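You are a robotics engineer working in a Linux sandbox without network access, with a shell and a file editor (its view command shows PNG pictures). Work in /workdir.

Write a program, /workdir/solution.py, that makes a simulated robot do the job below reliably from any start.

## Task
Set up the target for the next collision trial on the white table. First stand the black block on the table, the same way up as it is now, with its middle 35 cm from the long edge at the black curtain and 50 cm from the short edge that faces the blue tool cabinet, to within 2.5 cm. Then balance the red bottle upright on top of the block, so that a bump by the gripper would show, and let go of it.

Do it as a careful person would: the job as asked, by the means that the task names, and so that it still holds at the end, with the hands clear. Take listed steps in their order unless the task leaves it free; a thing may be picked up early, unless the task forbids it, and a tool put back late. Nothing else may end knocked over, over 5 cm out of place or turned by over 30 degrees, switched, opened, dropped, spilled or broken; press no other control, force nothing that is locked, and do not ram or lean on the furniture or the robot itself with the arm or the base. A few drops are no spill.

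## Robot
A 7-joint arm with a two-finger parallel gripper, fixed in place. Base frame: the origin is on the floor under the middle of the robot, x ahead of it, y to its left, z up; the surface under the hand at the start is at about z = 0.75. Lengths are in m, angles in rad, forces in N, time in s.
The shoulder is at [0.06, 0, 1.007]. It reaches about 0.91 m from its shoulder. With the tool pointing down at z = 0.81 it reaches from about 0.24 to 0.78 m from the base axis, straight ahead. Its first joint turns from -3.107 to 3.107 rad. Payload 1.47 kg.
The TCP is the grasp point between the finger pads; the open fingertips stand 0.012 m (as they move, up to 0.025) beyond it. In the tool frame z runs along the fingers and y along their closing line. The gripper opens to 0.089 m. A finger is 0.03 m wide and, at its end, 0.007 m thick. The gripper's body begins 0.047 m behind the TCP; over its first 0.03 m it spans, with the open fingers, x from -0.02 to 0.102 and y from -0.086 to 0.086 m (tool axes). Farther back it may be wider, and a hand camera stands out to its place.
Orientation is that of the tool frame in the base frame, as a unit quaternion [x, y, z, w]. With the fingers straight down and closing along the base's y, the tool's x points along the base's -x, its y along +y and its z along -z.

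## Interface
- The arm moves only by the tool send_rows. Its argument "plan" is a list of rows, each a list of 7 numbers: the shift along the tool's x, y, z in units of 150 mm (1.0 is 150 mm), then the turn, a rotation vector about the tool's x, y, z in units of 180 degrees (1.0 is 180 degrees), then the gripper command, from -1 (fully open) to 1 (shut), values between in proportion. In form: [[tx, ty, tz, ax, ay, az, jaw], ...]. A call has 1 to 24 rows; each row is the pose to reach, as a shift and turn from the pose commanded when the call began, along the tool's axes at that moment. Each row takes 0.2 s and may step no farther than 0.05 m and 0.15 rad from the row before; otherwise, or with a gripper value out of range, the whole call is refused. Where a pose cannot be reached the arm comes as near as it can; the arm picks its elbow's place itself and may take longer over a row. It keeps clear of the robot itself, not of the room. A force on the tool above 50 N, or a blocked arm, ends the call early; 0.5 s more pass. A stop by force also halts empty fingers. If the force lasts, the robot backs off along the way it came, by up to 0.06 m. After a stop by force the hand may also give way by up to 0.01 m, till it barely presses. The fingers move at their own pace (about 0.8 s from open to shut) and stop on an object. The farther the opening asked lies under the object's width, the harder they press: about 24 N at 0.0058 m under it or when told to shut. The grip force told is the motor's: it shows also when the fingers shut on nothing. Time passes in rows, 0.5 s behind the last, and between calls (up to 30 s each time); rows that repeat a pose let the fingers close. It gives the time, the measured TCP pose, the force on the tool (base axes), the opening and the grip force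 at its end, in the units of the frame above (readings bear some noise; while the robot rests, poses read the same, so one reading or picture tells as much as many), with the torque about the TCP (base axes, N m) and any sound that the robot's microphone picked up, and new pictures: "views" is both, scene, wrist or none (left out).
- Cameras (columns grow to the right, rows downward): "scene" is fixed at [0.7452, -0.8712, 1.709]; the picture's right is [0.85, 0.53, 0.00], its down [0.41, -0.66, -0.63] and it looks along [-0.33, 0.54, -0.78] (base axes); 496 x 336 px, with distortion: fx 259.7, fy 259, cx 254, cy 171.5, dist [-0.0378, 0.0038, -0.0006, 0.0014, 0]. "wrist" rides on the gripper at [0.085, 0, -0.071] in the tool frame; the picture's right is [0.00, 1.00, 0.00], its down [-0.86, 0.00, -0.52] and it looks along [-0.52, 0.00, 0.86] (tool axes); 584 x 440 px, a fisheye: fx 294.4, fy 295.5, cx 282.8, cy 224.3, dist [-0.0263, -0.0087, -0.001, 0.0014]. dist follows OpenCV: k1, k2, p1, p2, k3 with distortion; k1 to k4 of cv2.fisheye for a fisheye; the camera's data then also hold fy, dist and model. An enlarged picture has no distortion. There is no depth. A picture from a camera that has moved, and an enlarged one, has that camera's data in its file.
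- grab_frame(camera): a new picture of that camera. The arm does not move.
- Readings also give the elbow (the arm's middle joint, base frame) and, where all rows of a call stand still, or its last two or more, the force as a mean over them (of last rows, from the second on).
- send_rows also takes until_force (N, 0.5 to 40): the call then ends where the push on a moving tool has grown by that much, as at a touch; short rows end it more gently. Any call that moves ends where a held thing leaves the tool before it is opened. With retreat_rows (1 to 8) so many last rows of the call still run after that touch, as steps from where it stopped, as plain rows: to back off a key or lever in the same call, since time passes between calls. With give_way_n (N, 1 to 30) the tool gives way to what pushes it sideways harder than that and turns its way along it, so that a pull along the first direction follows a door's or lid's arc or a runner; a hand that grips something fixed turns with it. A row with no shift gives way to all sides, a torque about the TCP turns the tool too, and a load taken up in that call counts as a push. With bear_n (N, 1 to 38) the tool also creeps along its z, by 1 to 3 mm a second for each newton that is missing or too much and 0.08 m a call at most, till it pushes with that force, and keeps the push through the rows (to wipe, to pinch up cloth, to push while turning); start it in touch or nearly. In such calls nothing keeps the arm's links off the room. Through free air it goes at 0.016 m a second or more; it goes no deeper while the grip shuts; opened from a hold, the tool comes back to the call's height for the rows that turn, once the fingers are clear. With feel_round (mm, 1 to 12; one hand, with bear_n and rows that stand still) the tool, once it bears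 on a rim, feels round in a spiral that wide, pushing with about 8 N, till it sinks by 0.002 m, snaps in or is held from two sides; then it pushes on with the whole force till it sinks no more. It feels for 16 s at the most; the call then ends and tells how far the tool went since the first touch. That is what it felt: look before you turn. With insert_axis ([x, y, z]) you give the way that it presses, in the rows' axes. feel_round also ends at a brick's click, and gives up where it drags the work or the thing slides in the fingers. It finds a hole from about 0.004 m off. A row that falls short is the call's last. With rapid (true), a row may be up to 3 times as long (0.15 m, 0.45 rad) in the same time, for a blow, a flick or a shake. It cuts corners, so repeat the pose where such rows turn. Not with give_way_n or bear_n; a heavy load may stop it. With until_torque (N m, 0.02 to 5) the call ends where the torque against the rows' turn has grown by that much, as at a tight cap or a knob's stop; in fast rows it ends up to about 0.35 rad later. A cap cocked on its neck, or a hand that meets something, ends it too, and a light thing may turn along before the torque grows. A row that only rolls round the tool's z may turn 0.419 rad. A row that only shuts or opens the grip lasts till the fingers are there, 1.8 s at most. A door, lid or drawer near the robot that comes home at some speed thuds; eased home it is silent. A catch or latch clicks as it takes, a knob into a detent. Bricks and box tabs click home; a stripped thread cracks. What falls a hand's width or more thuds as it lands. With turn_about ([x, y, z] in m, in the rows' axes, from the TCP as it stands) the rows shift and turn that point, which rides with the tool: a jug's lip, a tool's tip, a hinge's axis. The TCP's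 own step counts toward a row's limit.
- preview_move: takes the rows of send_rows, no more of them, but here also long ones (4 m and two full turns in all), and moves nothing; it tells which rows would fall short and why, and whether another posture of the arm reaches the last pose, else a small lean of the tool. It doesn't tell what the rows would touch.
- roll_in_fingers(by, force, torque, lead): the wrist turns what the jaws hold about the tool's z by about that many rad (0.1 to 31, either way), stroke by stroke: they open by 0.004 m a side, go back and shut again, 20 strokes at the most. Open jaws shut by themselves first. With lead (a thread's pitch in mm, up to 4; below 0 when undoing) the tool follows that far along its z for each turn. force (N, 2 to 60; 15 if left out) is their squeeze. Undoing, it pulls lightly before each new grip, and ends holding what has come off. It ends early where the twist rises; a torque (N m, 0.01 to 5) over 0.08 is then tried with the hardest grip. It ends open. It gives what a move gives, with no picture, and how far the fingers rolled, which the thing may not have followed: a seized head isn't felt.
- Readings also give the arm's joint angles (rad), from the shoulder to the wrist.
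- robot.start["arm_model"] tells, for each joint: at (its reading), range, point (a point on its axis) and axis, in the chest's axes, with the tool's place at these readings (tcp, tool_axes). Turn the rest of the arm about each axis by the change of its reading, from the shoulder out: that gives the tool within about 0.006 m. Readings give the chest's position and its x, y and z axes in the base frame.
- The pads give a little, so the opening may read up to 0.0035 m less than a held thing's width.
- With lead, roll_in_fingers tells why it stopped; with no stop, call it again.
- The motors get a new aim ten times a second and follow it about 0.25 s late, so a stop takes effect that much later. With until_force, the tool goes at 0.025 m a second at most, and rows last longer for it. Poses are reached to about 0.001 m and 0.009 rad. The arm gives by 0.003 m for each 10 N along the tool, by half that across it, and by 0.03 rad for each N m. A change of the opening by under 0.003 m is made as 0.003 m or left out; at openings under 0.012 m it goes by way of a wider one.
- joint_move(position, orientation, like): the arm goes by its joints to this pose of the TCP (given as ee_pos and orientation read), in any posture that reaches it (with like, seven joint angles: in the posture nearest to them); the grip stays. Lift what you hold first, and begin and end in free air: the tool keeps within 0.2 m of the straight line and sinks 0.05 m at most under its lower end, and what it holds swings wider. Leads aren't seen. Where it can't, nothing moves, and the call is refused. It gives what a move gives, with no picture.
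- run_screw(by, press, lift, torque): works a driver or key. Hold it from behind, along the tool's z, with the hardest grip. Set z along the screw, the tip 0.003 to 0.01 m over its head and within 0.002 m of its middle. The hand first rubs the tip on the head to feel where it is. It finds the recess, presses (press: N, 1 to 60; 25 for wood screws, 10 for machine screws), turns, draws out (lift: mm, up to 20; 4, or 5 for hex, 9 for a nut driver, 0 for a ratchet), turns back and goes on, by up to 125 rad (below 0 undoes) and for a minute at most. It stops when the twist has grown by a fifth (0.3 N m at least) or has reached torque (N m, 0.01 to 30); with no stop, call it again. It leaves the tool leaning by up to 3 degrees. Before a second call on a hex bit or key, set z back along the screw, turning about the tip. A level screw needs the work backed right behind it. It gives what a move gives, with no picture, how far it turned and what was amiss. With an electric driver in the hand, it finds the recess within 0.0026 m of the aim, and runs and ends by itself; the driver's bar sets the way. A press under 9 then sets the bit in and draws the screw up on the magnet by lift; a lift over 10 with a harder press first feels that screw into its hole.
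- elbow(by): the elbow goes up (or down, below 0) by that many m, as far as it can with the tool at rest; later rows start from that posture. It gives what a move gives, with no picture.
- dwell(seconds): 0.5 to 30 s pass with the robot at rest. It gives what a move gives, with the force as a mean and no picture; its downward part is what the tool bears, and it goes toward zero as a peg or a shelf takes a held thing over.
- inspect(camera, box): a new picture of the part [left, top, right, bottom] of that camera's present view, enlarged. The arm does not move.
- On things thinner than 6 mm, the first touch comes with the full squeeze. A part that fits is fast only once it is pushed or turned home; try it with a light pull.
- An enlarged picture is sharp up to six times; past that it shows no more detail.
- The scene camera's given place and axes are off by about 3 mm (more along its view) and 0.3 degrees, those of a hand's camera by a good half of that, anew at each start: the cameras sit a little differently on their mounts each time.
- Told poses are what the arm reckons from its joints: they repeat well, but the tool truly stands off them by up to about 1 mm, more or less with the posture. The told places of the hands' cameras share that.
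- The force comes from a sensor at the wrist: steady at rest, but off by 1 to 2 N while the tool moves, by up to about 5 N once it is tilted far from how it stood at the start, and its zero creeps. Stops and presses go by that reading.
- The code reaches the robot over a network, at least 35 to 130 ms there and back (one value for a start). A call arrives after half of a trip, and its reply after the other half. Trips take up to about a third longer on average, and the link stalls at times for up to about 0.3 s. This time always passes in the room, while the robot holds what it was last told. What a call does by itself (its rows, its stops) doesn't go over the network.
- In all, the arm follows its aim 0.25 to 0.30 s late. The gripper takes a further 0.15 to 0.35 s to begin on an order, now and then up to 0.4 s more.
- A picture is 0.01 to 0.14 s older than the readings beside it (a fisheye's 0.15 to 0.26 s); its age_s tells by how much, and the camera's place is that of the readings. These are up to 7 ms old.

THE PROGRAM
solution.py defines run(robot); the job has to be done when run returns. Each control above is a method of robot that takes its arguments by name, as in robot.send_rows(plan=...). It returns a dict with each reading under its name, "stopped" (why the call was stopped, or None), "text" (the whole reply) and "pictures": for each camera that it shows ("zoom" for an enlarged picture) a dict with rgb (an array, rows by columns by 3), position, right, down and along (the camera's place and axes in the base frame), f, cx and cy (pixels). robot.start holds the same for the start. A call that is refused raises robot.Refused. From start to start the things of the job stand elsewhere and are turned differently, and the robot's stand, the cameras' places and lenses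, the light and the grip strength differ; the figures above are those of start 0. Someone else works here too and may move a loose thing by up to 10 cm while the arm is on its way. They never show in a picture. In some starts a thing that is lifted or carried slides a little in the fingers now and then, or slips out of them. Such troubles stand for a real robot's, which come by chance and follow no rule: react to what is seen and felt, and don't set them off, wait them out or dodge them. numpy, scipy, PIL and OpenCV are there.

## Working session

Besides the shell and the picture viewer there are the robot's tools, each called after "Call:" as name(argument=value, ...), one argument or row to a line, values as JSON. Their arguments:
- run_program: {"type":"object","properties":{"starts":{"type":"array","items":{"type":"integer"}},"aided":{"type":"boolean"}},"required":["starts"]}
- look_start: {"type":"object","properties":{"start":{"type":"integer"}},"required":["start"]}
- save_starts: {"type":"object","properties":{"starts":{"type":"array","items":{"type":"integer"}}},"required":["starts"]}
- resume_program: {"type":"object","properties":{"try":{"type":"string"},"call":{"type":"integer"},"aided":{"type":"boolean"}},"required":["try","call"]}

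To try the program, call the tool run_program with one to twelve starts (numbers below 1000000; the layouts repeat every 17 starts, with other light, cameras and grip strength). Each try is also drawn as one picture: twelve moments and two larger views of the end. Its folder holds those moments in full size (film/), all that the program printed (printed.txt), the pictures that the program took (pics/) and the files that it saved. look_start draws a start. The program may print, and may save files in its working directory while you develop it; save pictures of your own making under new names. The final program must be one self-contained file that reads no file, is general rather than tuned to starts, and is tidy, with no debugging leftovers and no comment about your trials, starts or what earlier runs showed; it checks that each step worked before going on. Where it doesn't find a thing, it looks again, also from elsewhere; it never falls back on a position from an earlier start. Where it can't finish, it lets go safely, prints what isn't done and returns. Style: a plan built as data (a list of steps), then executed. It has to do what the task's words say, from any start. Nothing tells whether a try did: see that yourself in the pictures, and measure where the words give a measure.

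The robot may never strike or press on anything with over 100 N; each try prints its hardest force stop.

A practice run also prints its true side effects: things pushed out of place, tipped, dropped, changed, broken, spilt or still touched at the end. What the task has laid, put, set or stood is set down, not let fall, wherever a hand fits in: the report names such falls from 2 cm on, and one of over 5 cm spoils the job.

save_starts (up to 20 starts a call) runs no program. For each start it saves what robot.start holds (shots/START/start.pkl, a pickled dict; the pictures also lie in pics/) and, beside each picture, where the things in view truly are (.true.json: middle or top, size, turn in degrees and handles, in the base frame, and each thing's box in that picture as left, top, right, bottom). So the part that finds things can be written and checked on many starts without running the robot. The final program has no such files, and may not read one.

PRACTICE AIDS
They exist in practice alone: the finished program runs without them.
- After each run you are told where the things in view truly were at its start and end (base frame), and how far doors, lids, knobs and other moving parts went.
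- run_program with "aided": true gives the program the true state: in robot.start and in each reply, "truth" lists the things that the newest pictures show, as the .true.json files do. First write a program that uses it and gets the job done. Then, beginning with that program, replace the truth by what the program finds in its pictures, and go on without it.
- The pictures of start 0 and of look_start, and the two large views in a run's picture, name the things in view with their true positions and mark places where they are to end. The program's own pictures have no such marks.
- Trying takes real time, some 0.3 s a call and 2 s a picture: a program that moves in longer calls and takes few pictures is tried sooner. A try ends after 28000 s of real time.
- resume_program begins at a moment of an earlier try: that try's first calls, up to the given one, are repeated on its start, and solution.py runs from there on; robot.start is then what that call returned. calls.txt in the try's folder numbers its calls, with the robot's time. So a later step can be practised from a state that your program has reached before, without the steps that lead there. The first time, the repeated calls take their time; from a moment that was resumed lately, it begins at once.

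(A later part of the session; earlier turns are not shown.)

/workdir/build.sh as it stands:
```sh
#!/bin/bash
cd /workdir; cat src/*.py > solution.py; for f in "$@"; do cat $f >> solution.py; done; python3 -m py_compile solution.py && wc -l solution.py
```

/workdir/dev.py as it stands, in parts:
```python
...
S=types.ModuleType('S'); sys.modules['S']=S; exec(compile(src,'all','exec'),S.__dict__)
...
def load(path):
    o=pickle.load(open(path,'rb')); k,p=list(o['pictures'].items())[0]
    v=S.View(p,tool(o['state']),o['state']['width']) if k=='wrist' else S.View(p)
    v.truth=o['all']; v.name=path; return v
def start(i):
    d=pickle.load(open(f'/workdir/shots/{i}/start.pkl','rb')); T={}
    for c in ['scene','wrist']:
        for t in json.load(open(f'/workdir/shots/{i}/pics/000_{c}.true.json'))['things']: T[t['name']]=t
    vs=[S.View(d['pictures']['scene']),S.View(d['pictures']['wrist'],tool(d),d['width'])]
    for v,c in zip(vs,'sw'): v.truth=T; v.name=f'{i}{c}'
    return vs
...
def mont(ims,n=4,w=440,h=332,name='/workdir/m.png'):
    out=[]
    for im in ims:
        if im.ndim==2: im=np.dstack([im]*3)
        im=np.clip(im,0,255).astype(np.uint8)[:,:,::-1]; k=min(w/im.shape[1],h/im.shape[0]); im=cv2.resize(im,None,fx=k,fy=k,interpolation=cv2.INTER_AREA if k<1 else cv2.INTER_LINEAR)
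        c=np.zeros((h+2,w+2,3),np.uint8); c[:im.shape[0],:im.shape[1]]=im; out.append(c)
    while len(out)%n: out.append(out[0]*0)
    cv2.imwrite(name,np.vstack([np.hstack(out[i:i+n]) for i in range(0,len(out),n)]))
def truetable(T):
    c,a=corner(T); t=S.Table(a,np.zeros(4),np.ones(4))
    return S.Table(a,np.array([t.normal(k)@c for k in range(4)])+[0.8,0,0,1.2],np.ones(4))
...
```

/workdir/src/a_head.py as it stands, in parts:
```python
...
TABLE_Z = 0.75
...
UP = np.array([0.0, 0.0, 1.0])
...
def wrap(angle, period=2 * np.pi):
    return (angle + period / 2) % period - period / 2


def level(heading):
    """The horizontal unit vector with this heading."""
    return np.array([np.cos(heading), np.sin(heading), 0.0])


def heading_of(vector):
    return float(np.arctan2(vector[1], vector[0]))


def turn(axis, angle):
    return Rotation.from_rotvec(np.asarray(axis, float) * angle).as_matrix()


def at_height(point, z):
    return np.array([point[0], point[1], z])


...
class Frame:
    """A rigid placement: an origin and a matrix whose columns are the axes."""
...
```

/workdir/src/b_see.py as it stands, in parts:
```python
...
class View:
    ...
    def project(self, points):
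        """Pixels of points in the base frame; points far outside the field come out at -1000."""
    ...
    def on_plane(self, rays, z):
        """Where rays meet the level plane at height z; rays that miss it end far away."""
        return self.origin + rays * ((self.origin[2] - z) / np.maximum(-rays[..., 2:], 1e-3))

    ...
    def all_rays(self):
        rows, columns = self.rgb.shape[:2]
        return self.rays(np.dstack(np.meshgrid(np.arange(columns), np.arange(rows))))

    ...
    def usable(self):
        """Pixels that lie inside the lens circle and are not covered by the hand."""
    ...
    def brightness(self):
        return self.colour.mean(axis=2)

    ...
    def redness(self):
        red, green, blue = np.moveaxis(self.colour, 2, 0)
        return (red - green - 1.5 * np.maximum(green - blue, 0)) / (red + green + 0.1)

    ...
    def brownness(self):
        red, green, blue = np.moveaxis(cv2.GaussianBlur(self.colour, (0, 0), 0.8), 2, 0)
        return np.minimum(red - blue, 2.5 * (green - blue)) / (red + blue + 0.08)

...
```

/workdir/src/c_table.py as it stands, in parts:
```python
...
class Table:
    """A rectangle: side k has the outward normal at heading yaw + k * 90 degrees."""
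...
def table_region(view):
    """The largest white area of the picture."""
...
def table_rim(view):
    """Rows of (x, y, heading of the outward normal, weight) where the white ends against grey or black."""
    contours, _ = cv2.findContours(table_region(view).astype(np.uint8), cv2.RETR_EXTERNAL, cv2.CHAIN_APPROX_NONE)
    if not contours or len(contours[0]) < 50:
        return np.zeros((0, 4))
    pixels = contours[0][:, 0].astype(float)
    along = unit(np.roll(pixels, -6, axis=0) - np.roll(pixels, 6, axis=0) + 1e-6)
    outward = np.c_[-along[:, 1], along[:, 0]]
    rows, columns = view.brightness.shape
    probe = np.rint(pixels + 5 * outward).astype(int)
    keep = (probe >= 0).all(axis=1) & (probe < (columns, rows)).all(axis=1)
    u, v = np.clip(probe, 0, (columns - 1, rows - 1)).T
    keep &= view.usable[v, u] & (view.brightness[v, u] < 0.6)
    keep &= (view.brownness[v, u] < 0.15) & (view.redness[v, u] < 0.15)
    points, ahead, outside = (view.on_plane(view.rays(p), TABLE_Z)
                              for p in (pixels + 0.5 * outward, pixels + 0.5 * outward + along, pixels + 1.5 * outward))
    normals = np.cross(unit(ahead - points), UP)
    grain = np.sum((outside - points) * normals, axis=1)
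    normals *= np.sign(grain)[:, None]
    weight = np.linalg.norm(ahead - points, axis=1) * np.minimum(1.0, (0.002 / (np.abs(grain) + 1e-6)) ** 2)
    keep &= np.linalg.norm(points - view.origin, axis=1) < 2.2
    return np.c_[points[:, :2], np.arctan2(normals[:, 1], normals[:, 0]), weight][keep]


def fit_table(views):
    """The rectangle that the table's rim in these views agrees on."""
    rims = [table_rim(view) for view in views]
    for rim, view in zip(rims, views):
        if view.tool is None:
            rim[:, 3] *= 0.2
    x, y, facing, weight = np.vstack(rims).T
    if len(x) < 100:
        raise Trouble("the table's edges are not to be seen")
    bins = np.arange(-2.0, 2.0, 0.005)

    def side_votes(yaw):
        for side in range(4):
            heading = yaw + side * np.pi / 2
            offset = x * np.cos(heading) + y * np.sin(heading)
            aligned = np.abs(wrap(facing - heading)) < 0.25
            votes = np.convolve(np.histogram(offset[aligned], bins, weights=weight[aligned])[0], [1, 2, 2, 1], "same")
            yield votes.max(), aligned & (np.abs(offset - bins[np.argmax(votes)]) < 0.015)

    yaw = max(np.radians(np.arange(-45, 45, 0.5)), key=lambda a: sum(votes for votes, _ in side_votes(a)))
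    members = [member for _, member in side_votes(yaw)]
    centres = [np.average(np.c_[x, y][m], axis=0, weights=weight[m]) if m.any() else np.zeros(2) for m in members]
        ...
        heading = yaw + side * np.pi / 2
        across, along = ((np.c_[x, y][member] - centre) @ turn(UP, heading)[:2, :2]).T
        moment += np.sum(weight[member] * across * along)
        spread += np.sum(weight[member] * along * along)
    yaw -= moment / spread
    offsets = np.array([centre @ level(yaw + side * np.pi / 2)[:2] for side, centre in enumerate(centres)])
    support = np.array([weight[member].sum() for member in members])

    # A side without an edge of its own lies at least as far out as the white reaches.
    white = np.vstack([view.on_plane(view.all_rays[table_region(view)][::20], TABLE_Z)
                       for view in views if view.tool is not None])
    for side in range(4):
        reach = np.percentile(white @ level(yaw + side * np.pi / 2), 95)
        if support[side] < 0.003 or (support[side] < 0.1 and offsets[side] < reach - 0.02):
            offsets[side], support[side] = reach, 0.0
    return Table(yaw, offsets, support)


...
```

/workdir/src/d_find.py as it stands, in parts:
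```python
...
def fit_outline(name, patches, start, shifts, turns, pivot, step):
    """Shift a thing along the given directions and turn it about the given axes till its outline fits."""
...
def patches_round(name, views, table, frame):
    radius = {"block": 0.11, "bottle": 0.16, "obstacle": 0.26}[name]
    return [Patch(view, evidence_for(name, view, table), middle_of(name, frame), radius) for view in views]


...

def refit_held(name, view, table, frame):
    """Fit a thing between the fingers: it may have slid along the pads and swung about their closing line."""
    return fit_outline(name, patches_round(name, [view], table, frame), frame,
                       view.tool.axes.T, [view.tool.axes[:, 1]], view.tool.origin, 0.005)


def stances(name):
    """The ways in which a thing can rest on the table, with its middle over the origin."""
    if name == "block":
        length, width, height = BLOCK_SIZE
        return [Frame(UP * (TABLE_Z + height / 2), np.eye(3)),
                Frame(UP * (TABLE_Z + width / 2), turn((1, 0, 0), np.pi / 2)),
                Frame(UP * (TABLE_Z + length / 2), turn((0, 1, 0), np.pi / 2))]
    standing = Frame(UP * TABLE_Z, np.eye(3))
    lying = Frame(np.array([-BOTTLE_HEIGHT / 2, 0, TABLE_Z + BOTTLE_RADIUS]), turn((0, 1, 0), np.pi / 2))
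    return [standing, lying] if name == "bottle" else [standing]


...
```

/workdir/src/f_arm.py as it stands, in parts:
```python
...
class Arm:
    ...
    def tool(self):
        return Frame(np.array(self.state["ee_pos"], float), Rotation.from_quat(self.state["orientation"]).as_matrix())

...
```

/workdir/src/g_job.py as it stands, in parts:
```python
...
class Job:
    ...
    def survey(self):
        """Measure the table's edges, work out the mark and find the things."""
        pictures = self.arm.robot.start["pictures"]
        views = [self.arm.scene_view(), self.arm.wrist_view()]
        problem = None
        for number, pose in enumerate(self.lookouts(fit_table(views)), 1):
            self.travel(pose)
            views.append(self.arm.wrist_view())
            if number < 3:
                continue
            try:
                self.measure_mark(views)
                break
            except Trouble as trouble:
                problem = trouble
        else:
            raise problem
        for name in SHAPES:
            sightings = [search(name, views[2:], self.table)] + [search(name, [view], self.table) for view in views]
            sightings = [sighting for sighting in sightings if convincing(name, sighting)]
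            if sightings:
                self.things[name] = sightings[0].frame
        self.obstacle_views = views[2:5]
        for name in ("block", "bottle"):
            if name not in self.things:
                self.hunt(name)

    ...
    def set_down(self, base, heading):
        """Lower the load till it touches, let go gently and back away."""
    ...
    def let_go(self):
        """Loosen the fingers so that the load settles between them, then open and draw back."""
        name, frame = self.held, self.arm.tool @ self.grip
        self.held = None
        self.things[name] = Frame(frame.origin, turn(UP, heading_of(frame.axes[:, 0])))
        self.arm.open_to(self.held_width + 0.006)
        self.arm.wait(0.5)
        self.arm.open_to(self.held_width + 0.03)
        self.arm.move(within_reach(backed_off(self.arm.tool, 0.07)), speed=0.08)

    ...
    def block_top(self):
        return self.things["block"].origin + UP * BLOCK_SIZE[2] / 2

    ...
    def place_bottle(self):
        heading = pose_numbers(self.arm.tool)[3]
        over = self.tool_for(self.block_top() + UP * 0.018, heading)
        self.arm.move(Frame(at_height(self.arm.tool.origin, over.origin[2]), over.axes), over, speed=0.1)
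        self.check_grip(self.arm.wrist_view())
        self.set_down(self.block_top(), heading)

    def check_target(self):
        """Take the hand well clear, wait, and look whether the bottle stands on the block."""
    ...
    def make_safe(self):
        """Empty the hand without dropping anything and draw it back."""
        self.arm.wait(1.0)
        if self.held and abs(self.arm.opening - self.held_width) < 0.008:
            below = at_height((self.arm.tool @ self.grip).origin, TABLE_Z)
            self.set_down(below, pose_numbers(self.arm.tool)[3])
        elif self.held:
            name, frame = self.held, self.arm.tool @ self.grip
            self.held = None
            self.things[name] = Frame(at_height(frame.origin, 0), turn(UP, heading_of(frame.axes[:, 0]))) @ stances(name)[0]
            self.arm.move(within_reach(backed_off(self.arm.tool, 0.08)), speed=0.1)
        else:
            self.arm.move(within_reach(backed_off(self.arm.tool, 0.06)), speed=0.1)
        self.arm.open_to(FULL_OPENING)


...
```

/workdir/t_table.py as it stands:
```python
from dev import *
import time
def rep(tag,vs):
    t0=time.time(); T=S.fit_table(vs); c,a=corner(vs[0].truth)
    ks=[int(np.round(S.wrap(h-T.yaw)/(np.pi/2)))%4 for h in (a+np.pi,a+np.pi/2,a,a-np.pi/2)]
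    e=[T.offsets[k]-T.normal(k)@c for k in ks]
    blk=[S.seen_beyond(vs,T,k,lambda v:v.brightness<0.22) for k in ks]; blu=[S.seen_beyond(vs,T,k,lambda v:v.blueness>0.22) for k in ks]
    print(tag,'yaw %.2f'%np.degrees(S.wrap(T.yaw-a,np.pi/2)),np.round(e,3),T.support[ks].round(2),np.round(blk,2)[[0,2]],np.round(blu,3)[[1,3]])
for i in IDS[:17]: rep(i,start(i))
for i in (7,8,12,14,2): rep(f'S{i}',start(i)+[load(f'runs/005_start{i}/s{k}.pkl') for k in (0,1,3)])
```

```bash
cd /workdir; python3 - <<'E'
from dev import *
vs=[load(f'runs/006_start8/p{n:03d}.pkl') for n in (1,2,6,9,12)]
T=S.fit_table(vs); print(T, truetable(vs[-1].truth))
ims=[]
for v in vs:
    im=v.rgb.copy(); im[S.table_region(v)]*=[1,1,0.7]
    r=S.table_rim(v); px=v.project(np.c_[r[:,:2],np.full(len(r),.75)]).astype(int)
    for p,q in zip(px,r): cv2.circle(im,tuple(map(int,p)),1,(255,0,0) if abs(S.wrap(q[2]-T.yaw))<.25 else (0,255,0),-1)
    ims.append(im)
mont(ims,3)
E
```

```text
Table(yaw=np.float64(-0.7851876774474315), offsets=array([ 0.29685835,  0.50613946, -0.25466231,  0.70174557]), support=array([0.21522865, 0.44046207, 2.32235891, 0.45742472])) Table(yaw=np.float64(-0.7853981633974483), offsets=array([ 1.05027983,  0.50029794, -0.25027983,  0.69970206]), support=array([1., 1., 1., 1.]))
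```

View /workdir/m.png

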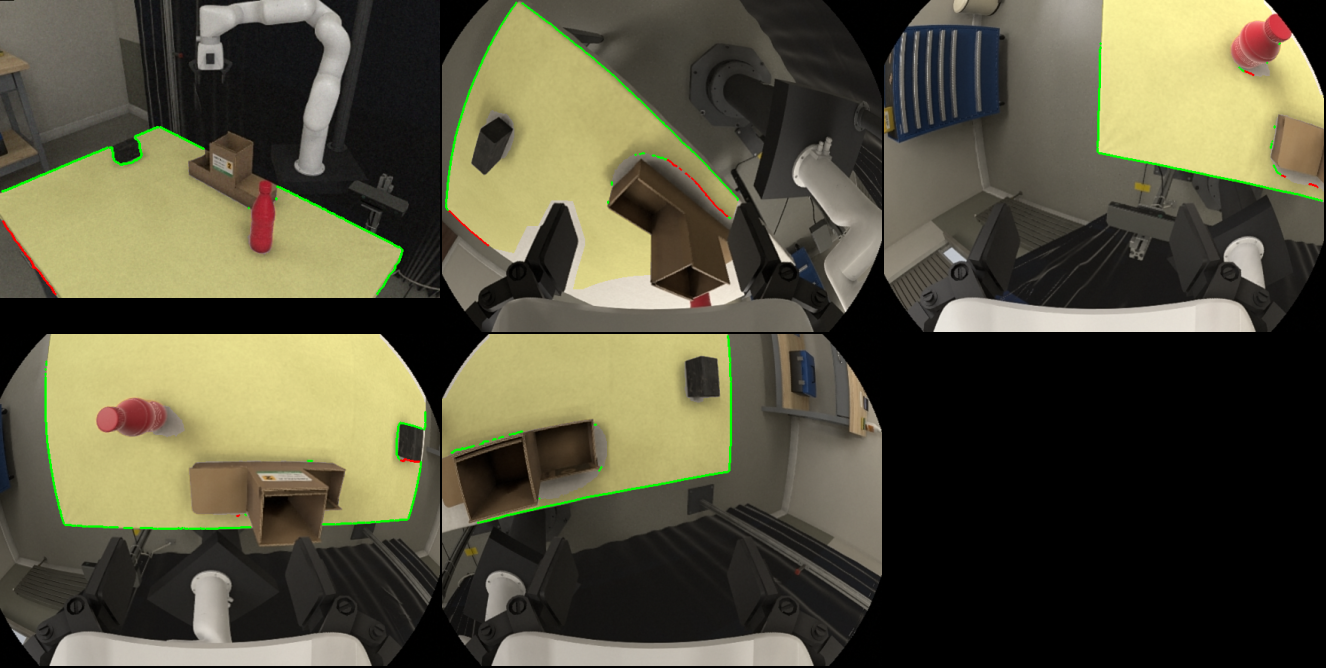

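```bash
cd /workdir; python3 - <<'E'
s=open('src/c_table.py').read()
a=s.index('    rows, columns = view.brightness.shape'); b=s.index('    points, ahead, outside =')
s=s[:a]+'''    rows, columns = view.brightness.shape
    probe = np.rint(pixels + 5 * outward).astype(int)
    keep = (probe >= 0).all(axis=1) & (probe < (columns, rows)).all(axis=1)
    u, v = np.clip(probe, 0, (columns - 1, rows - 1)).T
    keep &= view.usable[v, u] & (view.brownness[v, u] < 0.15) & (view.redness[v, u] < 0.15)
    inner_u, inner_v = np.clip(np.rint(pixels - 3 * outward).astype(int), 0, (columns - 1, rows - 1)).T
    keep &= view.brightness[v, u] < np.minimum(0.62, view.brightness[inner_v, inner_u] - 0.25)
'''+s[b:]
s=s.replace('''    bins = np.arange(-2.0, 2.0, 0.005)

''','''    bins = np.arange(-2.0, 2.0, 0.005)
    white = np.vstack([view.on_plane(view.all_rays[table_region(view)][::200], TABLE_Z)
                       for view in views if view.tool is not None])

''')
s=s.replace('''            aligned = np.abs(wrap(facing - heading)) < 0.25
''','''            outermost = offset > np.percentile(white @ level(heading), 90)
            aligned = outermost & (np.abs(wrap(facing - heading)) < 0.25)
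''')
a=s.index("    # A side without"); b=s.index("    return Table(yaw, offsets")
s=s[:a]+'''    # A side whose edge is not seen lies at least as far out as the white reaches.
    for side in np.flatnonzero(support < 0.003):
        offsets[side] = np.percentile(white @ level(yaw + side * np.pi / 2), 99)
'''+s[b:]
open('src/c_table.py','w').write(s)
s=open('src/g_job.py').read()
s=s.replace('''        pictures = self.arm.robot.start["pictures"]\n''','')
open('src/g_job.py','w').write(s)
E
cat >> t_table.py <<'E'
for r in ('006_start8','006_start5'):
    fs=sorted(glob.glob(f'runs/{r}/p*.pkl'))[:5]; rep(r,[load(f) for f in fs][::-1])
E
sed -i 's/^import time/import time; np.set_printoptions(suppress=True)/' t_table.py; python3 t_table.py | cut -c1-90; grep -n "survey the table:" runs/006_start5/log.txt; grep -E "refit|search|^>>" runs/006_start5/log.txt | tail -32 | cut -c1-150
```

```text
0 yaw 0.02 [0.001 0.013 0.798 1.203] [0.85 0.02 0.06 0.3 ] [0.73 0.  ] [0.068 0.004]
1 yaw 0.18 [-0.001  0.001  0.798  1.203] [0.82 0.13 0.11 0.07] [0.38 0.  ] [0.031 0.004]
2 yaw 0.07 [-0.012  0.014  0.802  1.197] [0.02 0.05 0.08 0.01] [0.47 0.  ] [0.01  0.004]
3 yaw -0.00 [-0.     0.004  0.786  1.198] [0.88 0.02 0.05 0.31] [0.75 0.  ] [0.052 0.007]
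4 yaw -0.01 [-0.001 -0.002  0.797  1.208] [0.38 0.11 0.06 0.05] [0.23 0.  ] [0.026 0.   ]
5 yaw 0.02 [-0.     0.005  0.798  1.218] [0.59 0.08 0.09 0.01] [0.31 0.  ] [0.006 0.   ]
6 yaw -0.13 [-0.003 -0.002  0.799  1.199] [0.99 0.04 0.09 0.16] [0.48 0.  ] [0.004 0.006]
7 yaw 0.04 [-0.001  0.001  0.795  1.202] [0.61 0.05 0.04 0.23] [0.28 0.  ] [0.002 0.003]
8 yaw -0.23 [-0.006  0.011  0.808  1.205] [0.51 0.03 0.06 0.3 ] [0.33 0.01] [0. 0.]
9 yaw -0.08 [-0.003 -0.     0.797  1.204] [0.48 0.04 0.1  0.04] [0.4 0. ] [0.015 0.   ]
11 yaw -0.03 [-0.005  0.002  0.813  1.201] [1.01 0.06 0.04 0.17] [0.29 0.  ] [0.003 0.002]
12 yaw 0.08 [ 0.    -0.003  0.66   1.202] [0.78 0.03 0.   0.24] [0.45 0.  ] [0.    0.004]
13 yaw 0.18 [ 0.003 -0.004  0.815  1.201] [0.91 0.08 0.04 0.03] [0.26 0.  ] [0.009 0.004]
14 yaw -0.13 [-0.006  0.011  0.801  1.197] [0.37 0.01 0.1  0.23] [0.38 0.01] [0.001 0.01 ]
15 yaw 0.06 [ 0.    -0.005  0.781  1.212] [0.5  0.15 0.03 0.06] [0.56 0.  ] [0.038 0.   ]
16 yaw -0.03 [-0.003  0.005  0.809  1.201] [0.87 0.02 0.04 0.31] [0.32 0.  ] [0.    0.004]
17 yaw 0.05 [-0.     0.007  0.798  1.202] [0.36 0.06 0.14 0.15] [0.33 0.  ] [0.005 0.006]
S7 yaw 0.02 [-0.003  0.004  0.795  1.201] [2.66 0.34 0.04 0.6 ] [0.43 0.  ] [0.016 0.003]
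S8 yaw 0.02 [-0.004  0.007  0.805  1.202] [2.78 0.49 0.06 0.45] [0.56 0.01] [0.021 0.   ]
S12 yaw -0.11 [-0.005  0.006  0.605  1.201] [1.84 0.41 0.   0.54] [0.46 0.  ] [0.02  0.004
S14 yaw 0.22 [-0.003  0.001  0.796  1.2  ] [2.11 0.41 0.1  0.46] [0.55 0.01] [0.021 0.01 ]
S2 yaw -0.08 [-0.003  0.005  0.804  1.202] [0.75 0.34 0.08 0.24] [0.63 0.  ] [0.015 0.004]
006_start8 yaw 0.01 [-0.004  0.006  0.805  1.202] [2.32 0.49 0.06 0.46] [0.33 0.  ] [0.127
006_start5 yaw 0.09 [-0.003  0.004  0.797  1.203] [2.01 0.46 0.09 0.19] [0.32 0.  ] [0.132
33:>> Could not survey the table: the block is not to be seen on the table.
      search bottle [0.52, -0.051, 0.869] h0 tilt0.0 m0.96 s0.81 TRUE [0.52, -0.05, 0.867] tilt0
      search bottle [0.52, -0.053, 0.869] h0 tilt0.0 m0.93 s0.79 TRUE [0.52, -0.05, 0.867] tilt0
      search bottle [0.523, -0.052, 0.869] h0 tilt0.0 m0.99 s0.94 TRUE [0.52, -0.05, 0.867] tilt0
      search obstacle [0.321, -0.219, 0.75] h46 tilt0.0 m0.89 s0.59 TRUE [0.321, -0.218, 0.85] tilt0
      search obstacle [0.218, -0.311, 0.75] h46 tilt0.0 m0.44 s0.31 TRUE [0.321, -0.218, 0.85] tilt0
      search obstacle [0.311, -0.218, 0.75] h43 tilt0.0 m0.90 s0.52 TRUE [0.321, -0.218, 0.85] tilt0
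      search obstacle [0.316, -0.22, 0.75] h44 tilt0.0 m0.94 s0.55 TRUE [0.321, -0.218, 0.85] tilt0
      search obstacle [0.321, -0.216, 0.75] h47 tilt0.0 m0.84 s0.59 TRUE [0.321, -0.218, 0.85] tilt0
      search obstacle [0.328, -0.216, 0.75] h46 tilt0.0 m0.95 s0.40 TRUE [0.321, -0.218, 0.85] tilt0
      refit block [0.125, -0.36, 0.788] h138 tilt0.0 m0.93 s0.89 TRUE [0.124, -0.359, 0.788] tilt0
      refit block [0.125, -0.36, 0.788] h138 tilt0.0 m0.92 s0.81 TRUE [0.124, -0.359, 0.788] tilt0
      search block [0.126, -0.36, 0.788] h137 tilt0.0 m0.93 s0.80 TRUE [0.124, -0.359, 0.788] tilt0
      refit block [0.127, -0.361, 0.788] h137 tilt0.0 m0.94 s0.72 TRUE [0.124, -0.359, 0.788] tilt0
      refit_held block [0.219, -0.512, 0.822] h137 tilt2.3 m0.99 s0.77 TRUE [0.217, -0.51, 0.822] tilt0
      refit_held block [0.43, -0.425, 0.823] h137 tilt2.8 m0.99 s0.77 TRUE [0.428, -0.422, 0.823] tilt0
      refit bottle [0.524, -0.05, 0.869] h0 tilt0.0 m0.99 s0.48 TRUE [0.52, -0.05, 0.867] tilt0
      refit block [0.43, -0.424, 0.791] h137 tilt0.0 m0.98 s0.94 TRUE [0.428, -0.422, 0.788] tilt0
      refit bottle [0.523, -0.052, 0.869] h0 tilt0.0 m0.99 s0.75 TRUE [0.52, -0.05, 0.867] tilt0
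      refit block [0.43, -0.421, 0.791] h137 tilt0.0 m0.99 s0.83 TRUE [0.428, -0.422, 0.788] tilt0
      refit bottle [0.521, -0.051, 0.869] h0 tilt0.0 m0.99 s0.89 TRUE [0.52, -0.05, 0.867] tilt0
      refit block [0.43, -0.421, 0.791] h137 tilt0.0 m0.99 s0.60 TRUE [0.428, -0.422, 0.788] tilt0
      refit bottle [0.521, -0.051, 0.869] h0 tilt0.0 m0.99 s0.92 TRUE [0.52, -0.05, 0.867] tilt0
      refit bottle [0.521, -0.051, 0.869] h0 tilt0.0 m0.99 s0.90 TRUE [0.52, -0.05, 0.867] tilt0
      refit block [0.431, -0.42, 0.791] h137 tilt0.0 m0.99 s0.96 TRUE [0.428, -0.422, 0.788] tilt0
      refit_held bottle [0.577, -0.133, 0.904] h-0 tilt0.2 m0.99 s0.75 TRUE [0.575, -0.133, 0.902] tilt0
      refit block [0.431, -0.422, 0.791] h137 tilt0.0 m0.99 s0.95 TRUE [0.428, -0.422, 0.788] tilt0
      refit_held bottle [0.512, -0.337, 0.902] h-0 tilt0.4 m0.99 s0.76 TRUE [0.511, -0.336, 0.903] tilt0
      refit block [0.431, -0.422, 0.791] h137 tilt0.0 m0.99 s0.96 TRUE [0.428, -0.422, 0.788] tilt0
      refit_held bottle [0.513, -0.337, 0.903] h-0 tilt0.6 m0.99 s0.75 TRUE [0.511, -0.336, 0.903] tilt0
      refit_held bottle [0.429, -0.42, 0.964] h0 tilt1.3 m0.99 s0.77 TRUE [0.429, -0.421, 0.966] tilt0
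      refit bottle [0.432, -0.423, 0.948] h0 tilt0.0 m0.97 s0.83 TRUE [0.429, -0.421, 0.943] tilt0
>> Done: the block stands 2 mm from its mark, the bottle 1 mm from the block's middle.
```

```bash
cd /workdir; python3 - <<'E'
s=open('src/d_find.py').read()
a=s.index('def refit_held'); b=s.index('def stances')
s=s[:a]+'''def refit_held(name, view, table, frame):
    """Fit a thing between the fingers: it may have slid along the pads, or also swung about their closing line."""
    patches = patches_round(name, [view], table, frame)
    slid, swung = (fit_outline(name, patches, frame, view.tool.axes.T, turns, view.tool.origin, 0.005)
                   for turns in ([], [view.tool.axes[:, 1]]))
    return swung if swung.match > slid.match + 0.006 else slid


'''+s[b:]
open('src/d_find.py','w').write(s)
s=open('src/g_job.py').read()
s=s.replace('''        self.things[name] = Frame(frame.origin, turn(UP, heading_of(frame.axes[:, 0])))
''','''        self.things[name] = Frame(at_height(frame.origin, 0), turn(UP, heading_of(frame.axes[:, 0]))) @ stances(name)[0]
''')
s=s.replace('''        self.set_down(self.block_top(), heading)
''','''        self.set_down(self.block_top(), heading)
        self.things["bottle"] = Frame(self.block_top(), np.eye(3))
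''')
open('src/g_job.py','w').write(s)
E
./build.sh devtail.py
```

```text
1264 solution.py
```

Call:
run_program(
  starts=[1,2,3,4,6,7,8,9,11,12,13,27],
  aided=true,
)

```text
start 1: the program ran to its end; ended at 131 s after 89 calls; force stops 0; side effects: none; picture: runs/007_start1/film.png
truly, at the start (base frame, m): block middle [0.33, -0.482, 0.788], turned 92.0 degrees; white table top [0.535, 0.0, 0.75], turned 90.0 degrees; drink bottle middle [0.313, 0.334, 0.867], turned -59.0 degrees; drink bottle cap middle [0.313, 0.334, 0.978], turned -59.0 degrees; cardboard flap middle [0.379, 0.163, 0.814], turned to -0.0 degrees (shut 0.0, open 150.0); cardboard obstacle middle [0.381, 0.04, 0.85], turned 91.0 degrees
truly, at the end (base frame, m): block middle [0.602, 0.104, 0.788], turned 92.0 degrees; white table top [0.535, 0.0, 0.75], turned 90.0 degrees; drink bottle middle [0.604, 0.107, 0.943], turned -58.0 degrees; drink bottle cap middle [0.604, 0.107, 1.053], turned -58.0 degrees; cardboard flap middle [0.379, 0.163, 0.814], turned to -0.0 degrees (shut 0.0, open 150.0); cardboard obstacle middle [0.381, 0.04, 0.85], turned 91.0 degrees
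truly, parts that move: cardboard flap turns from 0 (shut) to 150 (open) degrees: -0 at the start, -0 to -0 on the way, -0 at the end; depth camera turns from 5 (shut) to -20 (open) degrees: 5 at the start, 5 to 5 on the way, 5 at the end
[55.3] Could not check the block: the block is 16 mm off its mark or not standing.
[131.4] Done: the block stands 3 mm from its mark, the bottle 3 mm from the block's middle.

start 2: the program ran to its end; ended at 97 s after 66 calls; force stops 0; side effects: none; picture: runs/007_start2/film.png
truly, at the start (base frame, m): block middle [0.082, -0.41, 0.788], turned 47.0 degrees; white table top [0.414, -0.414, 0.75], turned 45.0 degrees; drink bottle middle [0.518, 0.011, 0.867], turned 96.0 degrees; cardboard obstacle middle [0.305, -0.206, 0.85], turned 46.0 degrees; cardboard flap middle [0.39, -0.118, 0.814], turned to -0.0 degrees (shut 0.0, open 150.0); drink bottle cap middle [0.518, 0.011, 0.978], turned 96.0 degrees
truly, at the end (base frame, m): block middle [0.535, -0.387, 0.788], turned 47.0 degrees; white table top [0.414, -0.414, 0.75], turned 45.0 degrees; drink bottle middle [0.535, -0.386, 0.943], turned 96.0 degrees; drink bottle cap middle [0.535, -0.386, 1.053], turned 96.0 degrees; cardboard obstacle middle [0.305, -0.206, 0.85], turned 46.0 degrees; cardboard flap middle [0.39, -0.118, 0.814], turned to -0.0 degrees (shut 0.0, open 150.0)
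truly, parts that move: cardboard flap turns from 0 (shut) to 150 (open) degrees: -0 at the start, -0 to -0 on the way, -0 at the end; depth camera turns from 5 (shut) to -20 (open) degrees: 5 at the start, 5 to 5 on the way, 5 at the end
[97.0] Done: the block stands 2 mm from its mark, the bottle 1 mm from the block's middle.

start 3: the program ran to its end; ended at 97 s after 66 calls; force stops 0; side effects: none; picture: runs/007_start3/film.png
truly, at the start (base frame, m): block middle [0.419, -0.419, 0.788], turned 92.0 degrees; white table top [0.485, -0.05, 0.75], turned 90.0 degrees; drink bottle middle [0.423, 0.446, 0.867], turned -170.0 degrees; cardboard obstacle middle [0.331, -0.159, 0.85], turned 92.0 degrees; cardboard flap middle [0.329, -0.036, 0.814], turned to -0.0 degrees (shut 0.0, open 150.0)
truly, at the end (base frame, m): block middle [0.554, 0.05, 0.788], turned 92.0 degrees; white table top [0.485, -0.05, 0.75], turned 90.0 degrees; drink bottle middle [0.556, 0.054, 0.943], turned -171.0 degrees; drink bottle cap middle [0.556, 0.054, 1.053], turned -171.0 degrees; cardboard flap middle [0.329, -0.036, 0.814], turned to -0.0 degrees (shut 0.0, open 150.0)
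truly, parts that move: cardboard flap turns from 0 (shut) to 150 (open) degrees: -0 at the start, -0 to -0 on the way, -0 at the end; depth camera turns from 5 (shut) to -20 (open) degrees: 5 at the start, 5 to 5 on the way, 5 at the end
[96.8] Done: the block stands 3 mm from its mark, the bottle 4 mm from the block's middle.

start 4: the program ran to its end; ended at 116 s after 83 calls; force stops 0; side effects: none; picture: runs/007_start4/film.png
truly, at the start (base frame, m): block middle [0.016, -0.549, 0.788], turned 47.0 degrees; white table top [0.343, -0.414, 0.75], turned 45.0 degrees; drink bottle middle [0.606, -0.079, 0.867], turned 34.0 degrees; drink bottle cap middle [0.606, -0.079, 0.978], turned 34.0 degrees; cardboard flap middle [0.282, -0.253, 0.814], turned to -0.0 degrees (shut 0.0, open 150.0); cardboard obstacle middle [0.197, -0.342, 0.85], turned 46.0 degrees
truly, at the end (base frame, m): block middle [0.465, -0.388, 0.788], turned 47.0 degrees; white table top [0.343, -0.414, 0.75], turned 45.0 degrees; drink bottle middle [0.466, -0.387, 0.943], turned 34.0 degrees; drink bottle cap middle [0.466, -0.387, 1.053], turned 34.0 degrees; cardboard flap middle [0.282, -0.253, 0.814], turned to -0.0 degrees (shut 0.0, open 150.0); cardboard obstacle middle [0.197, -0.342, 0.85], turned 46.0 degrees
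truly, parts that move: cardboard flap turns from 0 (shut) to 150 (open) degrees: -0 at the start, -0 to -0 on the way, -0 at the end; depth camera turns from 5 (shut) to -20 (open) degrees: 5 at the start, 5 to 5 on the way, 5 at the end
[46.6] Could not stand the block on its mark: the move ended early (stopped in row 6: the held thing left the tool; the commanded pose is now the measured one).
[116.3] Done: the block stands 3 mm from its mark, the bottle 1 mm from the block's middle.

start 6: the program ran to its end; ended at 103 s after 65 calls; force stops 0; side effects: none; picture: runs/007_start6/film.png
truly, at the start (base frame, m): block middle [0.424, -0.466, 0.788], turned 92.0 degrees; white table top [0.535, 0.0, 0.75], turned 90.0 degrees; drink bottle middle [0.315, 0.556, 0.867], turned -41.0 degrees; cardboard obstacle middle [0.381, 0.105, 0.85], turned 92.0 degrees
truly, at the end (base frame, m): block middle [0.604, 0.101, 0.788], turned 92.0 degrees; white table top [0.535, 0.0, 0.75], turned 90.0 degrees; drink bottle middle [0.606, 0.102, 0.943], turned -41.0 degrees; drink bottle cap middle [0.606, 0.102, 1.053], turned -41.0 degrees; cardboard obstacle middle [0.381, 0.105, 0.85], turned 92.0 degrees; cardboard flap middle [0.379, 0.228, 0.814], turned to -0.0 degrees (shut 0.0, open 150.0)
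truly, parts that move: cardboard flap turns from 0 (shut) to 150 (open) degrees: -0 at the start, -0 to -0 on the way, -0 at the end; depth camera turns from 5 (shut) to -20 (open) degrees: 5 at the start, 5 to 5 on the way, 5 at the end
[102.5] Done: the block stands 3 mm from its mark, the bottle 4 mm from the block's middle.

start 7: the program ran to its end; ended at 96 s after 63 calls; force stops 0; side effects: none; picture: runs/007_start7/film.png
truly, at the start (base frame, m): block middle [0.506, -0.368, 0.788], turned 92.0 degrees; white table top [0.485, 0.0, 0.75], turned 90.0 degrees; drink bottle middle [0.536, 0.382, 0.867], turned -93.0 degrees; cardboard obstacle middle [0.364, 0.074, 0.85], turned 91.0 degrees; cardboard flap middle [0.362, 0.197, 0.814], turned to -0.0 degrees (shut 0.0, open 150.0)
truly, at the end (base frame, m): block middle [0.553, 0.104, 0.788], turned 92.0 degrees; white table top [0.485, 0.0, 0.75], turned 90.0 degrees; drink bottle middle [0.553, 0.106, 0.943], turned -93.0 degrees; drink bottle cap middle [0.553, 0.106, 1.053], turned -93.0 degrees; cardboard obstacle middle [0.364, 0.074, 0.85], turned 91.0 degrees; cardboard flap middle [0.362, 0.197, 0.814], turned to -0.0 degrees (shut 0.0, open 150.0)
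truly, parts that move: cardboard flap turns from 0 (shut) to 150 (open) degrees: -0 at the start, -0 to -0 on the way, -0 at the end
[96.1] Done: the block stands 2 mm from its mark, the bottle 1 mm from the block's middle.

start 8: the program ran to its end; ended at 111 s after 70 calls; force stops 0; side effects: none; picture: runs/007_start8/film.png
truly, at the start (base frame, m): block middle [-0.018, -0.774, 0.788], turned 47.0 degrees; white table top [0.308, -0.449, 0.75], turned 45.0 degrees; drink bottle middle [0.504, -0.261, 0.867], turned 72.0 degrees; cardboard obstacle middle [0.199, -0.339, 0.85], turned 46.0 degrees
truly, at the end (base frame, m): block middle [0.431, -0.421, 0.788], turned 17.0 degrees; white table top [0.308, -0.449, 0.75], turned 45.0 degrees; drink bottle middle [0.434, -0.42, 0.943], turned 72.0 degrees; drink bottle cap middle [0.434, -0.42, 1.053], turned 72.0 degrees; cardboard flap middle [0.284, -0.251, 0.814], turned to -0.0 degrees (shut 0.0, open 150.0); cardboard obstacle middle [0.199, -0.339, 0.85], turned 46.0 degrees
truly, parts that move: cardboard flap turns from 0 (shut) to 150 (open) degrees: -0 at the start, -0 to -0 on the way, -0 at the end; left table drawer slides from 0 (shut) to 330 (open) mm: 0 at the start, 0 to 0 on the way, 0 at the end
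[110.4] Done: the block stands 5 mm from its mark, the bottle 3 mm from the block's middle.

start 9: the program ran to its end; ended at 93 s after 63 calls; force stops 0; side effects: none; picture: runs/007_start9/film.png
truly, at the start (base frame, m): block middle [0.063, -0.38, 0.788], turned 47.0 degrees; white table top [0.378, -0.378, 0.75], turned 45.0 degrees; drink bottle middle [0.659, -0.043, 0.867], turned 114.0 degrees; cardboard obstacle middle [0.39, -0.149, 0.85], turned 46.0 degrees
truly, at the end (base frame, m): block middle [0.499, -0.355, 0.788], turned 47.0 degrees; white table top [0.378, -0.378, 0.75], turned 45.0 degrees; drink bottle middle [0.499, -0.356, 0.943], turned 114.0 degrees; drink bottle cap middle [0.499, -0.356, 1.053], turned 114.0 degrees; cardboard obstacle middle [0.39, -0.149, 0.85], turned 46.0 degrees
truly, parts that move: cardboard flap turns from 0 (shut) to 150 (open) degrees: -0 at the start, -0 to -0 on the way, -0 at the end; right table drawer slides from 0 (shut) to 330 (open) mm: 0 at the start, 0 to 0 on the way, 0 at the end; depth camera turns from 5 (shut) to -20 (open) degrees: 5 at the start, 5 to 5 on the way, 5 at the end
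[93.2] Done: the block stands 1 mm from its mark, the bottle 3 mm from the block's middle.

start 11: the program ran to its end; ended at 94 s after 65 calls; force stops 0; side effects: none; picture: runs/007_start11/film.png
truly, at the start (base frame, m): block middle [0.411, -0.479, 0.788], turned 92.0 degrees; white table top [0.535, 0.0, 0.75], turned 90.0 degrees; drink bottle middle [0.395, 0.241, 0.867], turned 121.0 degrees; cardboard obstacle middle [0.381, -0.102, 0.85], turned 91.0 degrees; cardboard flap middle [0.379, 0.021, 0.814], turned to -0.0 degrees (shut 0.0, open 150.0); drink bottle cap middle [0.395, 0.241, 0.978], turned 121.0 degrees
truly, at the end (base frame, m): block middle [0.606, 0.094, 0.788], turned 92.0 degrees; white table top [0.535, 0.0, 0.75], turned 90.0 degrees; drink bottle middle [0.608, 0.096, 0.943], turned 121.0 degrees; drink bottle cap middle [0.608, 0.096, 1.053], turned 121.0 degrees; cardboard flap middle [0.379, 0.021, 0.814], turned to -0.0 degrees (shut 0.0, open 150.0)
truly, parts that move: cardboard flap turns from 0 (shut) to 150 (open) degrees: -0 at the start, -0 to -0 on the way, -0 at the end; left table drawer slides from 0 (shut) to 330 (open) mm: 0 at the start, 0 to 0 on the way, 0 at the end; depth camera turns from 5 (shut) to -20 (open) degrees: 5 at the start, 5 to 5 on the way, 5 at the end
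[94.4] Done: the block stands 7 mm from its mark, the bottle 3 mm from the block's middle.

start 12: the program ran to its end; ended at 95 s after 65 calls; force stops 0; side effects: none; picture: runs/007_start12/film.png
truly, at the start (base frame, m): block middle [0.251, -0.449, 0.788], turned 92.0 degrees; white table top [0.485, -0.05, 0.75], turned 90.0 degrees; drink bottle middle [0.317, 0.277, 0.867], turned 176.0 degrees; cardboard obstacle middle [0.331, -0.17, 0.85], turned 92.0 degrees; cardboard flap middle [0.329, -0.047, 0.814], turned to -0.0 degrees (shut 0.0, open 150.0)
truly, at the end (base frame, m): block middle [0.551, 0.052, 0.788], turned 92.0 degrees; white table top [0.485, -0.05, 0.75], turned 90.0 degrees; drink bottle middle [0.552, 0.054, 0.943], turned 177.0 degrees; drink bottle cap middle [0.552, 0.054, 1.053], turned 177.0 degrees; cardboard flap middle [0.329, -0.047, 0.814], turned to -0.0 degrees (shut 0.0, open 150.0)
truly, parts that move: cardboard flap turns from 0 (shut) to 150 (open) degrees: -0 at the start, -0 to -0 on the way, -0 at the end; depth camera turns from 5 (shut) to -20 (open) degrees: 5 at the start, 5 to 5 on the way, 5 at the end
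[95.2] Done: the block stands 3 mm from its mark, the bottle 2 mm from the block's middle.

start 13: the program ran to its end; ended at 99 s after 67 calls; force stops 0; side effects: none; picture: runs/007_start13/film.png
truly, at the start (base frame, m): block middle [0.469, -0.504, 0.788], turned 92.0 degrees; white table top [0.585, 0.0, 0.75], turned 90.0 degrees; drink bottle middle [0.446, 0.488, 0.867], turned -172.0 degrees; cardboard flap middle [0.429, 0.036, 0.814], turned to -0.0 degrees (shut 0.0, open 150.0); cardboard obstacle middle [0.431, -0.087, 0.85], turned 92.0 degrees
truly, at the end (base frame, m): block middle [0.652, 0.102, 0.788], turned 92.0 degrees; white table top [0.585, 0.0, 0.75], turned 90.0 degrees; drink bottle middle [0.653, 0.104, 0.943], turned -173.0 degrees; drink bottle cap middle [0.653, 0.104, 1.053], turned -173.0 degrees; cardboard flap middle [0.429, 0.036, 0.814], turned to -0.0 degrees (shut 0.0, open 150.0); cardboard obstacle middle [0.431, -0.087, 0.85], turned 92.0 degrees
truly, parts that move: cardboard flap turns from 0 (shut) to 150 (open) degrees: -0 at the start, -0 to -0 on the way, -0 at the end; left table drawer slides from 0 (shut) to 330 (open) mm: 0 at the start, 0 to 0 on the way, 0 at the end; right table drawer slides from 0 (shut) to 330 (open) mm: 0 at the start, 0 to 0 on the way, 0 at the end; depth camera turns from 5 (shut) to -20 (open) degrees: 5 at the start, 5 to 5 on the way, 5 at the end
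[99.2] Done: the block stands 3 mm from its mark, the bottle 4 mm from the block's middle.

start 27: the program ran to its end; ended at 102 s after 65 calls; force stops 0; side effects: none; picture: runs/007_start27/film.png
truly, at the start (base frame, m): block middle [0.5, -0.51, 0.788], turned 92.0 degrees; white table top [0.485, -0.05, 0.75], turned 90.0 degrees; drink bottle middle [0.248, 0.354, 0.867], turned 164.0 degrees; cardboard obstacle middle [0.331, -0.072, 0.85], turned 92.0 degrees; cardboard flap middle [0.329, 0.051, 0.814], turned to -0.0 degrees (shut 0.0, open 150.0); drink bottle cap middle [0.248, 0.354, 0.978], turned 164.0 degrees
truly, at the end (base frame, m): block middle [0.554, 0.052, 0.788], turned 93.0 degrees; white table top [0.485, -0.05, 0.75], turned 90.0 degrees; drink bottle middle [0.557, 0.053, 0.943], turned 164.0 degrees; drink bottle cap middle [0.557, 0.053, 1.053], turned 164.0 degrees; cardboard flap middle [0.329, 0.051, 0.814], turned to -0.0 degrees (shut 0.0, open 150.0); cardboard obstacle middle [0.331, -0.072, 0.85], turned 92.0 degrees
truly, parts that move: cardboard flap turns from 0 (shut) to 150 (open) degrees: -0 at the start, -0 to -0 on the way, -0 at the end; depth camera turns from 5 (shut) to -20 (open) degrees: 5 at the start, 5 to 5 on the way, 5 at the end
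[102.0] Done: the block stands 3 mm from its mark, the bottle 4 mm from the block's middle.
```

```bash
cd /workdir; grep -B14 -A6 "^>> Could" runs/007_start1/log.txt | grep -v "picture" | cut -c1-190 | sed 's/ q\[.*el[0-9.]*//'; echo; grep -B6 -A10 "^>> Could" runs/007_start4/log.txt | grep -v picture| cut -c1-220| sed 's/ q\[.*el[0-9.]*//'; for s in 1 2 3 6 7 8 9 11 12 13 27; do echo -n "$s: "; grep refit_held runs/007_start$s/log.txt | sed -E 's/.*refit_held (bl|bo)[a-z]* \[.*, .*, ([0-9.]*)\] h.* tilt([0-9.]*) m([0-9.]*).*TRUE \[.*, .*, ([0-9.]*)\] tilt([0-9.]*)/\1 \2\/\5 t\3\/\6;/' | tr '\n' ' '; echo; done
```

```text
      refit_held block [0.565, -0.136, 0.786] h2 tilt1.5 m0.93 s0.91 TRUE [0.564, -0.141, 0.793] tilt16
  #28 t44.5 send_rows 13 [0.6064, 0.1006, 0.8393] w0.0522 F[-0.6, -3.9, 6.1] 
      refit_held block [0.592, 0.099, 0.786] h2 tilt1.5 m0.93 s0.91 TRUE [0.591, 0.093, 0.793] tilt16
  #30 t46.3 send_rows 5 [0.616, 0.1052, 0.8444] w0.0522 F[-0.4, 0.4, -2.6] 
  #31 t48.0 send_rows 8 [0.6181, 0.1045, 0.8396] w0.0522 F[0.2, 0.1, -1.9] stopped in row 6: the force on the tool changed by as much as was a
  #32 t49.1 send_rows 1 [0.6168, 0.1042, 0.8399] w0.0567 F[0.0, -0.8, 0.7] 
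  #33 t50.2 dwell 0 [0.6167, 0.1043, 0.8397] w0.0567 F[0.2, -0.9, 0.8] 
  #34 t51.6 send_rows 1 [0.6165, 0.1047, 0.8395] w0.0808 F[0.0, -0.1, 0.3] 
  #35 t53.8 send_rows 8 [0.6153, 0.1041, 0.9093] w0.0808 F[-0.2, -0.1, -0.3] 
  #36 t55.3 send_rows 5 [0.6043, 0.1035, 0.9882] w0.0808 F[0.1, -0.5, 0.0] 
      refit block [0.605, 0.086, 0.788] h2 tilt0.0 m0.98 s0.94 TRUE [0.603, 0.087, 0.788] tilt0
>> Could not check the block: the block is 16 mm off its mark or not standing.
  #38 t57.2 dwell 0 [0.6044, 0.1033, 0.9879] w0.0808 F[0.1, -0.5, 0.0] 
  #39 t58.9 send_rows 6 [0.6044, 0.1034, 1.0478] w0.0808 F[0.1, 0.0, 0.1] 
  #40 t60.1 send_rows 1 [0.6044, 0.1034, 1.0478] w0.0889 F[0.0, 0.0, 0.1] 
  #41 t62.1 send_rows 6 [0.6044, 0.0853, 0.9616] w0.0889 F[0.2, 0.2, 0.0] 
      refit block [0.605, 0.086, 0.788] h2 tilt0.0 m0.98 s0.94 TRUE [0.603, 0.087, 0.788] tilt0

      refit_held block [0.3, -0.499, 0.787] h137 tilt0.0 m0.99 s0.87 TRUE [0.3, -0.497, 0.788] tilt0
  #31 t44.0 send_rows 12 [0.4645, -0.3905, 0.8372] w0.0507 F[0.0, 0.1, -2.8] 
      refit_held block [0.446, -0.373, 0.786] h137 tilt0.1 m0.99 s0.88 TRUE [0.446, -0.372, 0.788] tilt0
      refit bottle [0.607, -0.08, 0.869] h0 tilt0.0 m0.99 s0.24 TRUE [0.606, -0.079, 0.867] tilt0
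  #33 t46.6 send_rows 6 [0.4823, -0.4062, 0.8504] w0.0 F[0.3, 0.3, 0.1]d thing left the tool; the commanded pose is now the measured one
>> Could not stand the block on its mark: the move ended early (stopped in row 6: the held thing left the tool; the commanded pose is now the measured one).
  #34 t48.2 dwell 0 [0.4827, -0.407, 0.8515] w0.0 F[0.1, 0.0, 0.0] 
  #35 t50.1 send_rows 7 [0.4824, -0.4067, 0.9314] w0.0 F[0.1, 0.1, 0.0] 
  #36 t51.9 send_rows 1 [0.4825, -0.4067, 0.9314] w0.0889 F[0.1, 0.2, -0.1] 
  #37 t53.1 send_rows 3 [0.4643, -0.3896, 0.9619] w0.0889 F[0.0, 0.1, 0.1] 
      search obstacle [0.191, -0.337, 0.75] h46 tilt0.0 m0.93 s0.27 TRUE [0.197, -0.342, 0.85] tilt0
      refit block [0.455, -0.381, 0.788] h137 tilt0.0 m0.98 s0.95 TRUE [0.455, -0.38, 0.788] tilt0
      refit bottle [0.607, -0.081, 0.869] h0 tilt0.0 m0.99 s0.73 TRUE [0.606, -0.079, 0.867] tilt0
  #39 t54.6 send_rows 1 [0.4644, -0.3896, 0.9616] w0.0809 F[-0.1, 0.1, 0.0] 
  #40 t56.4 send_rows 6 [0.4551, -0.3804, 0.8722] w0.0809 F[-0.1, 0.2, -0.1] 
1: bl 0.82/0.822 t1.6/0; bl 0.786/0.793 t1.5/16; bl 0.786/0.793 t1.5/16; bl 0.819/0.822 t1.2/0; bo 0.897/0.899 t0.1/0; bo 0.897/0.899 t0.4/0; bo 0.897/0.899 t0.4/0; bo 0.962/0.965 t0.1/0; 
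2: bl 0.822/0.822 t3.1/0; bl 0.823/0.823 t3.1/0; bl 0.822/0.822 t3.1/0; bo 0.901/0.903 t0.0/0; bo 0.901/0.902 t0.0/0; bo 0.901/0.903 t0.0/0; bo 0.963/0.964 t0.1/0; 
3: bl 0.818/0.822 t1.9/0; bl 0.785/0.789 t1.8/4; bl 0.785/0.79 t1.8/5; bo 0.898/0.903 t0.1/0; bo 0.897/0.902 t0.0/0; bo 0.897/0.902 t0.0/0; bo 0.963/0.968 t0.0/0; 
6: bl 0.821/0.823 t3.1/0; bl 0.82/0.823 t3.1/0; bo 0.899/0.902 t0.0/1; bo 0.898/0.902 t0.1/1; bo 0.898/0.902 t0.1/1; bo 0.963/0.967 t0.3/0; 
7: bl 0.823/0.823 t2.8/0; bl 0.822/0.822 t2.8/0; bo 0.904/0.904 t0.0/0; bo 0.904/0.904 t0.0/0; bo 0.961/0.963 t0.1/0; 
8: bl 0.897/0.902 t0.2/0; bl 0.896/0.903 t0.1/0; bl 0.897/0.904 t0.1/0; bl 0.815/0.822 t0.1/0; bo 0.898/0.902 t0.1/0; bo 0.898/0.902 t0.1/0; bo 0.963/0.967 t0.1/0; 
9: bl 0.822/0.823 t3.5/0; bl 0.823/0.824 t3.3/0; bo 0.901/0.903 t0.0/1; bo 0.902/0.903 t0.0/1; bo 0.96/0.964 t0.0/1; 
11: bl 0.786/0.792 t0.2/10; bl 0.787/0.792 t0.3/10; bl 0.787/0.792 t0.3/10; bo 0.898/0.898 t0.0/0; bo 0.898/0.898 t0.0/0; bo 0.962/0.963 t0.0/0; 
12: bl 0.787/0.788 t3.2/1; bl 0.787/0.789 t3.1/2; bl 0.787/0.789 t3.1/2; bo 0.901/0.903 t0.4/0; bo 0.902/0.903 t0.4/0; bo 0.963/0.964 t0.2/0; 
13: bl 0.821/0.824 t2.8/0; bl 0.821/0.823 t2.8/0; bl 0.821/0.823 t2.5/0; bo 0.898/0.902 t0.0/0; bo 0.899/0.903 t0.1/0; bo 0.899/0.903 t0.1/0; bo 0.962/0.966 t0.2/0; 
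27: bl 0.819/0.822 t3.1/0; bl 0.819/0.823 t2.5/0; bo 0.898/0.902 t0.0/0; bo 0.897/0.902 t0.2/0; bo 0.898/0.902 t0.2/0; bo 0.963/0.968 t0.2/0; 
```

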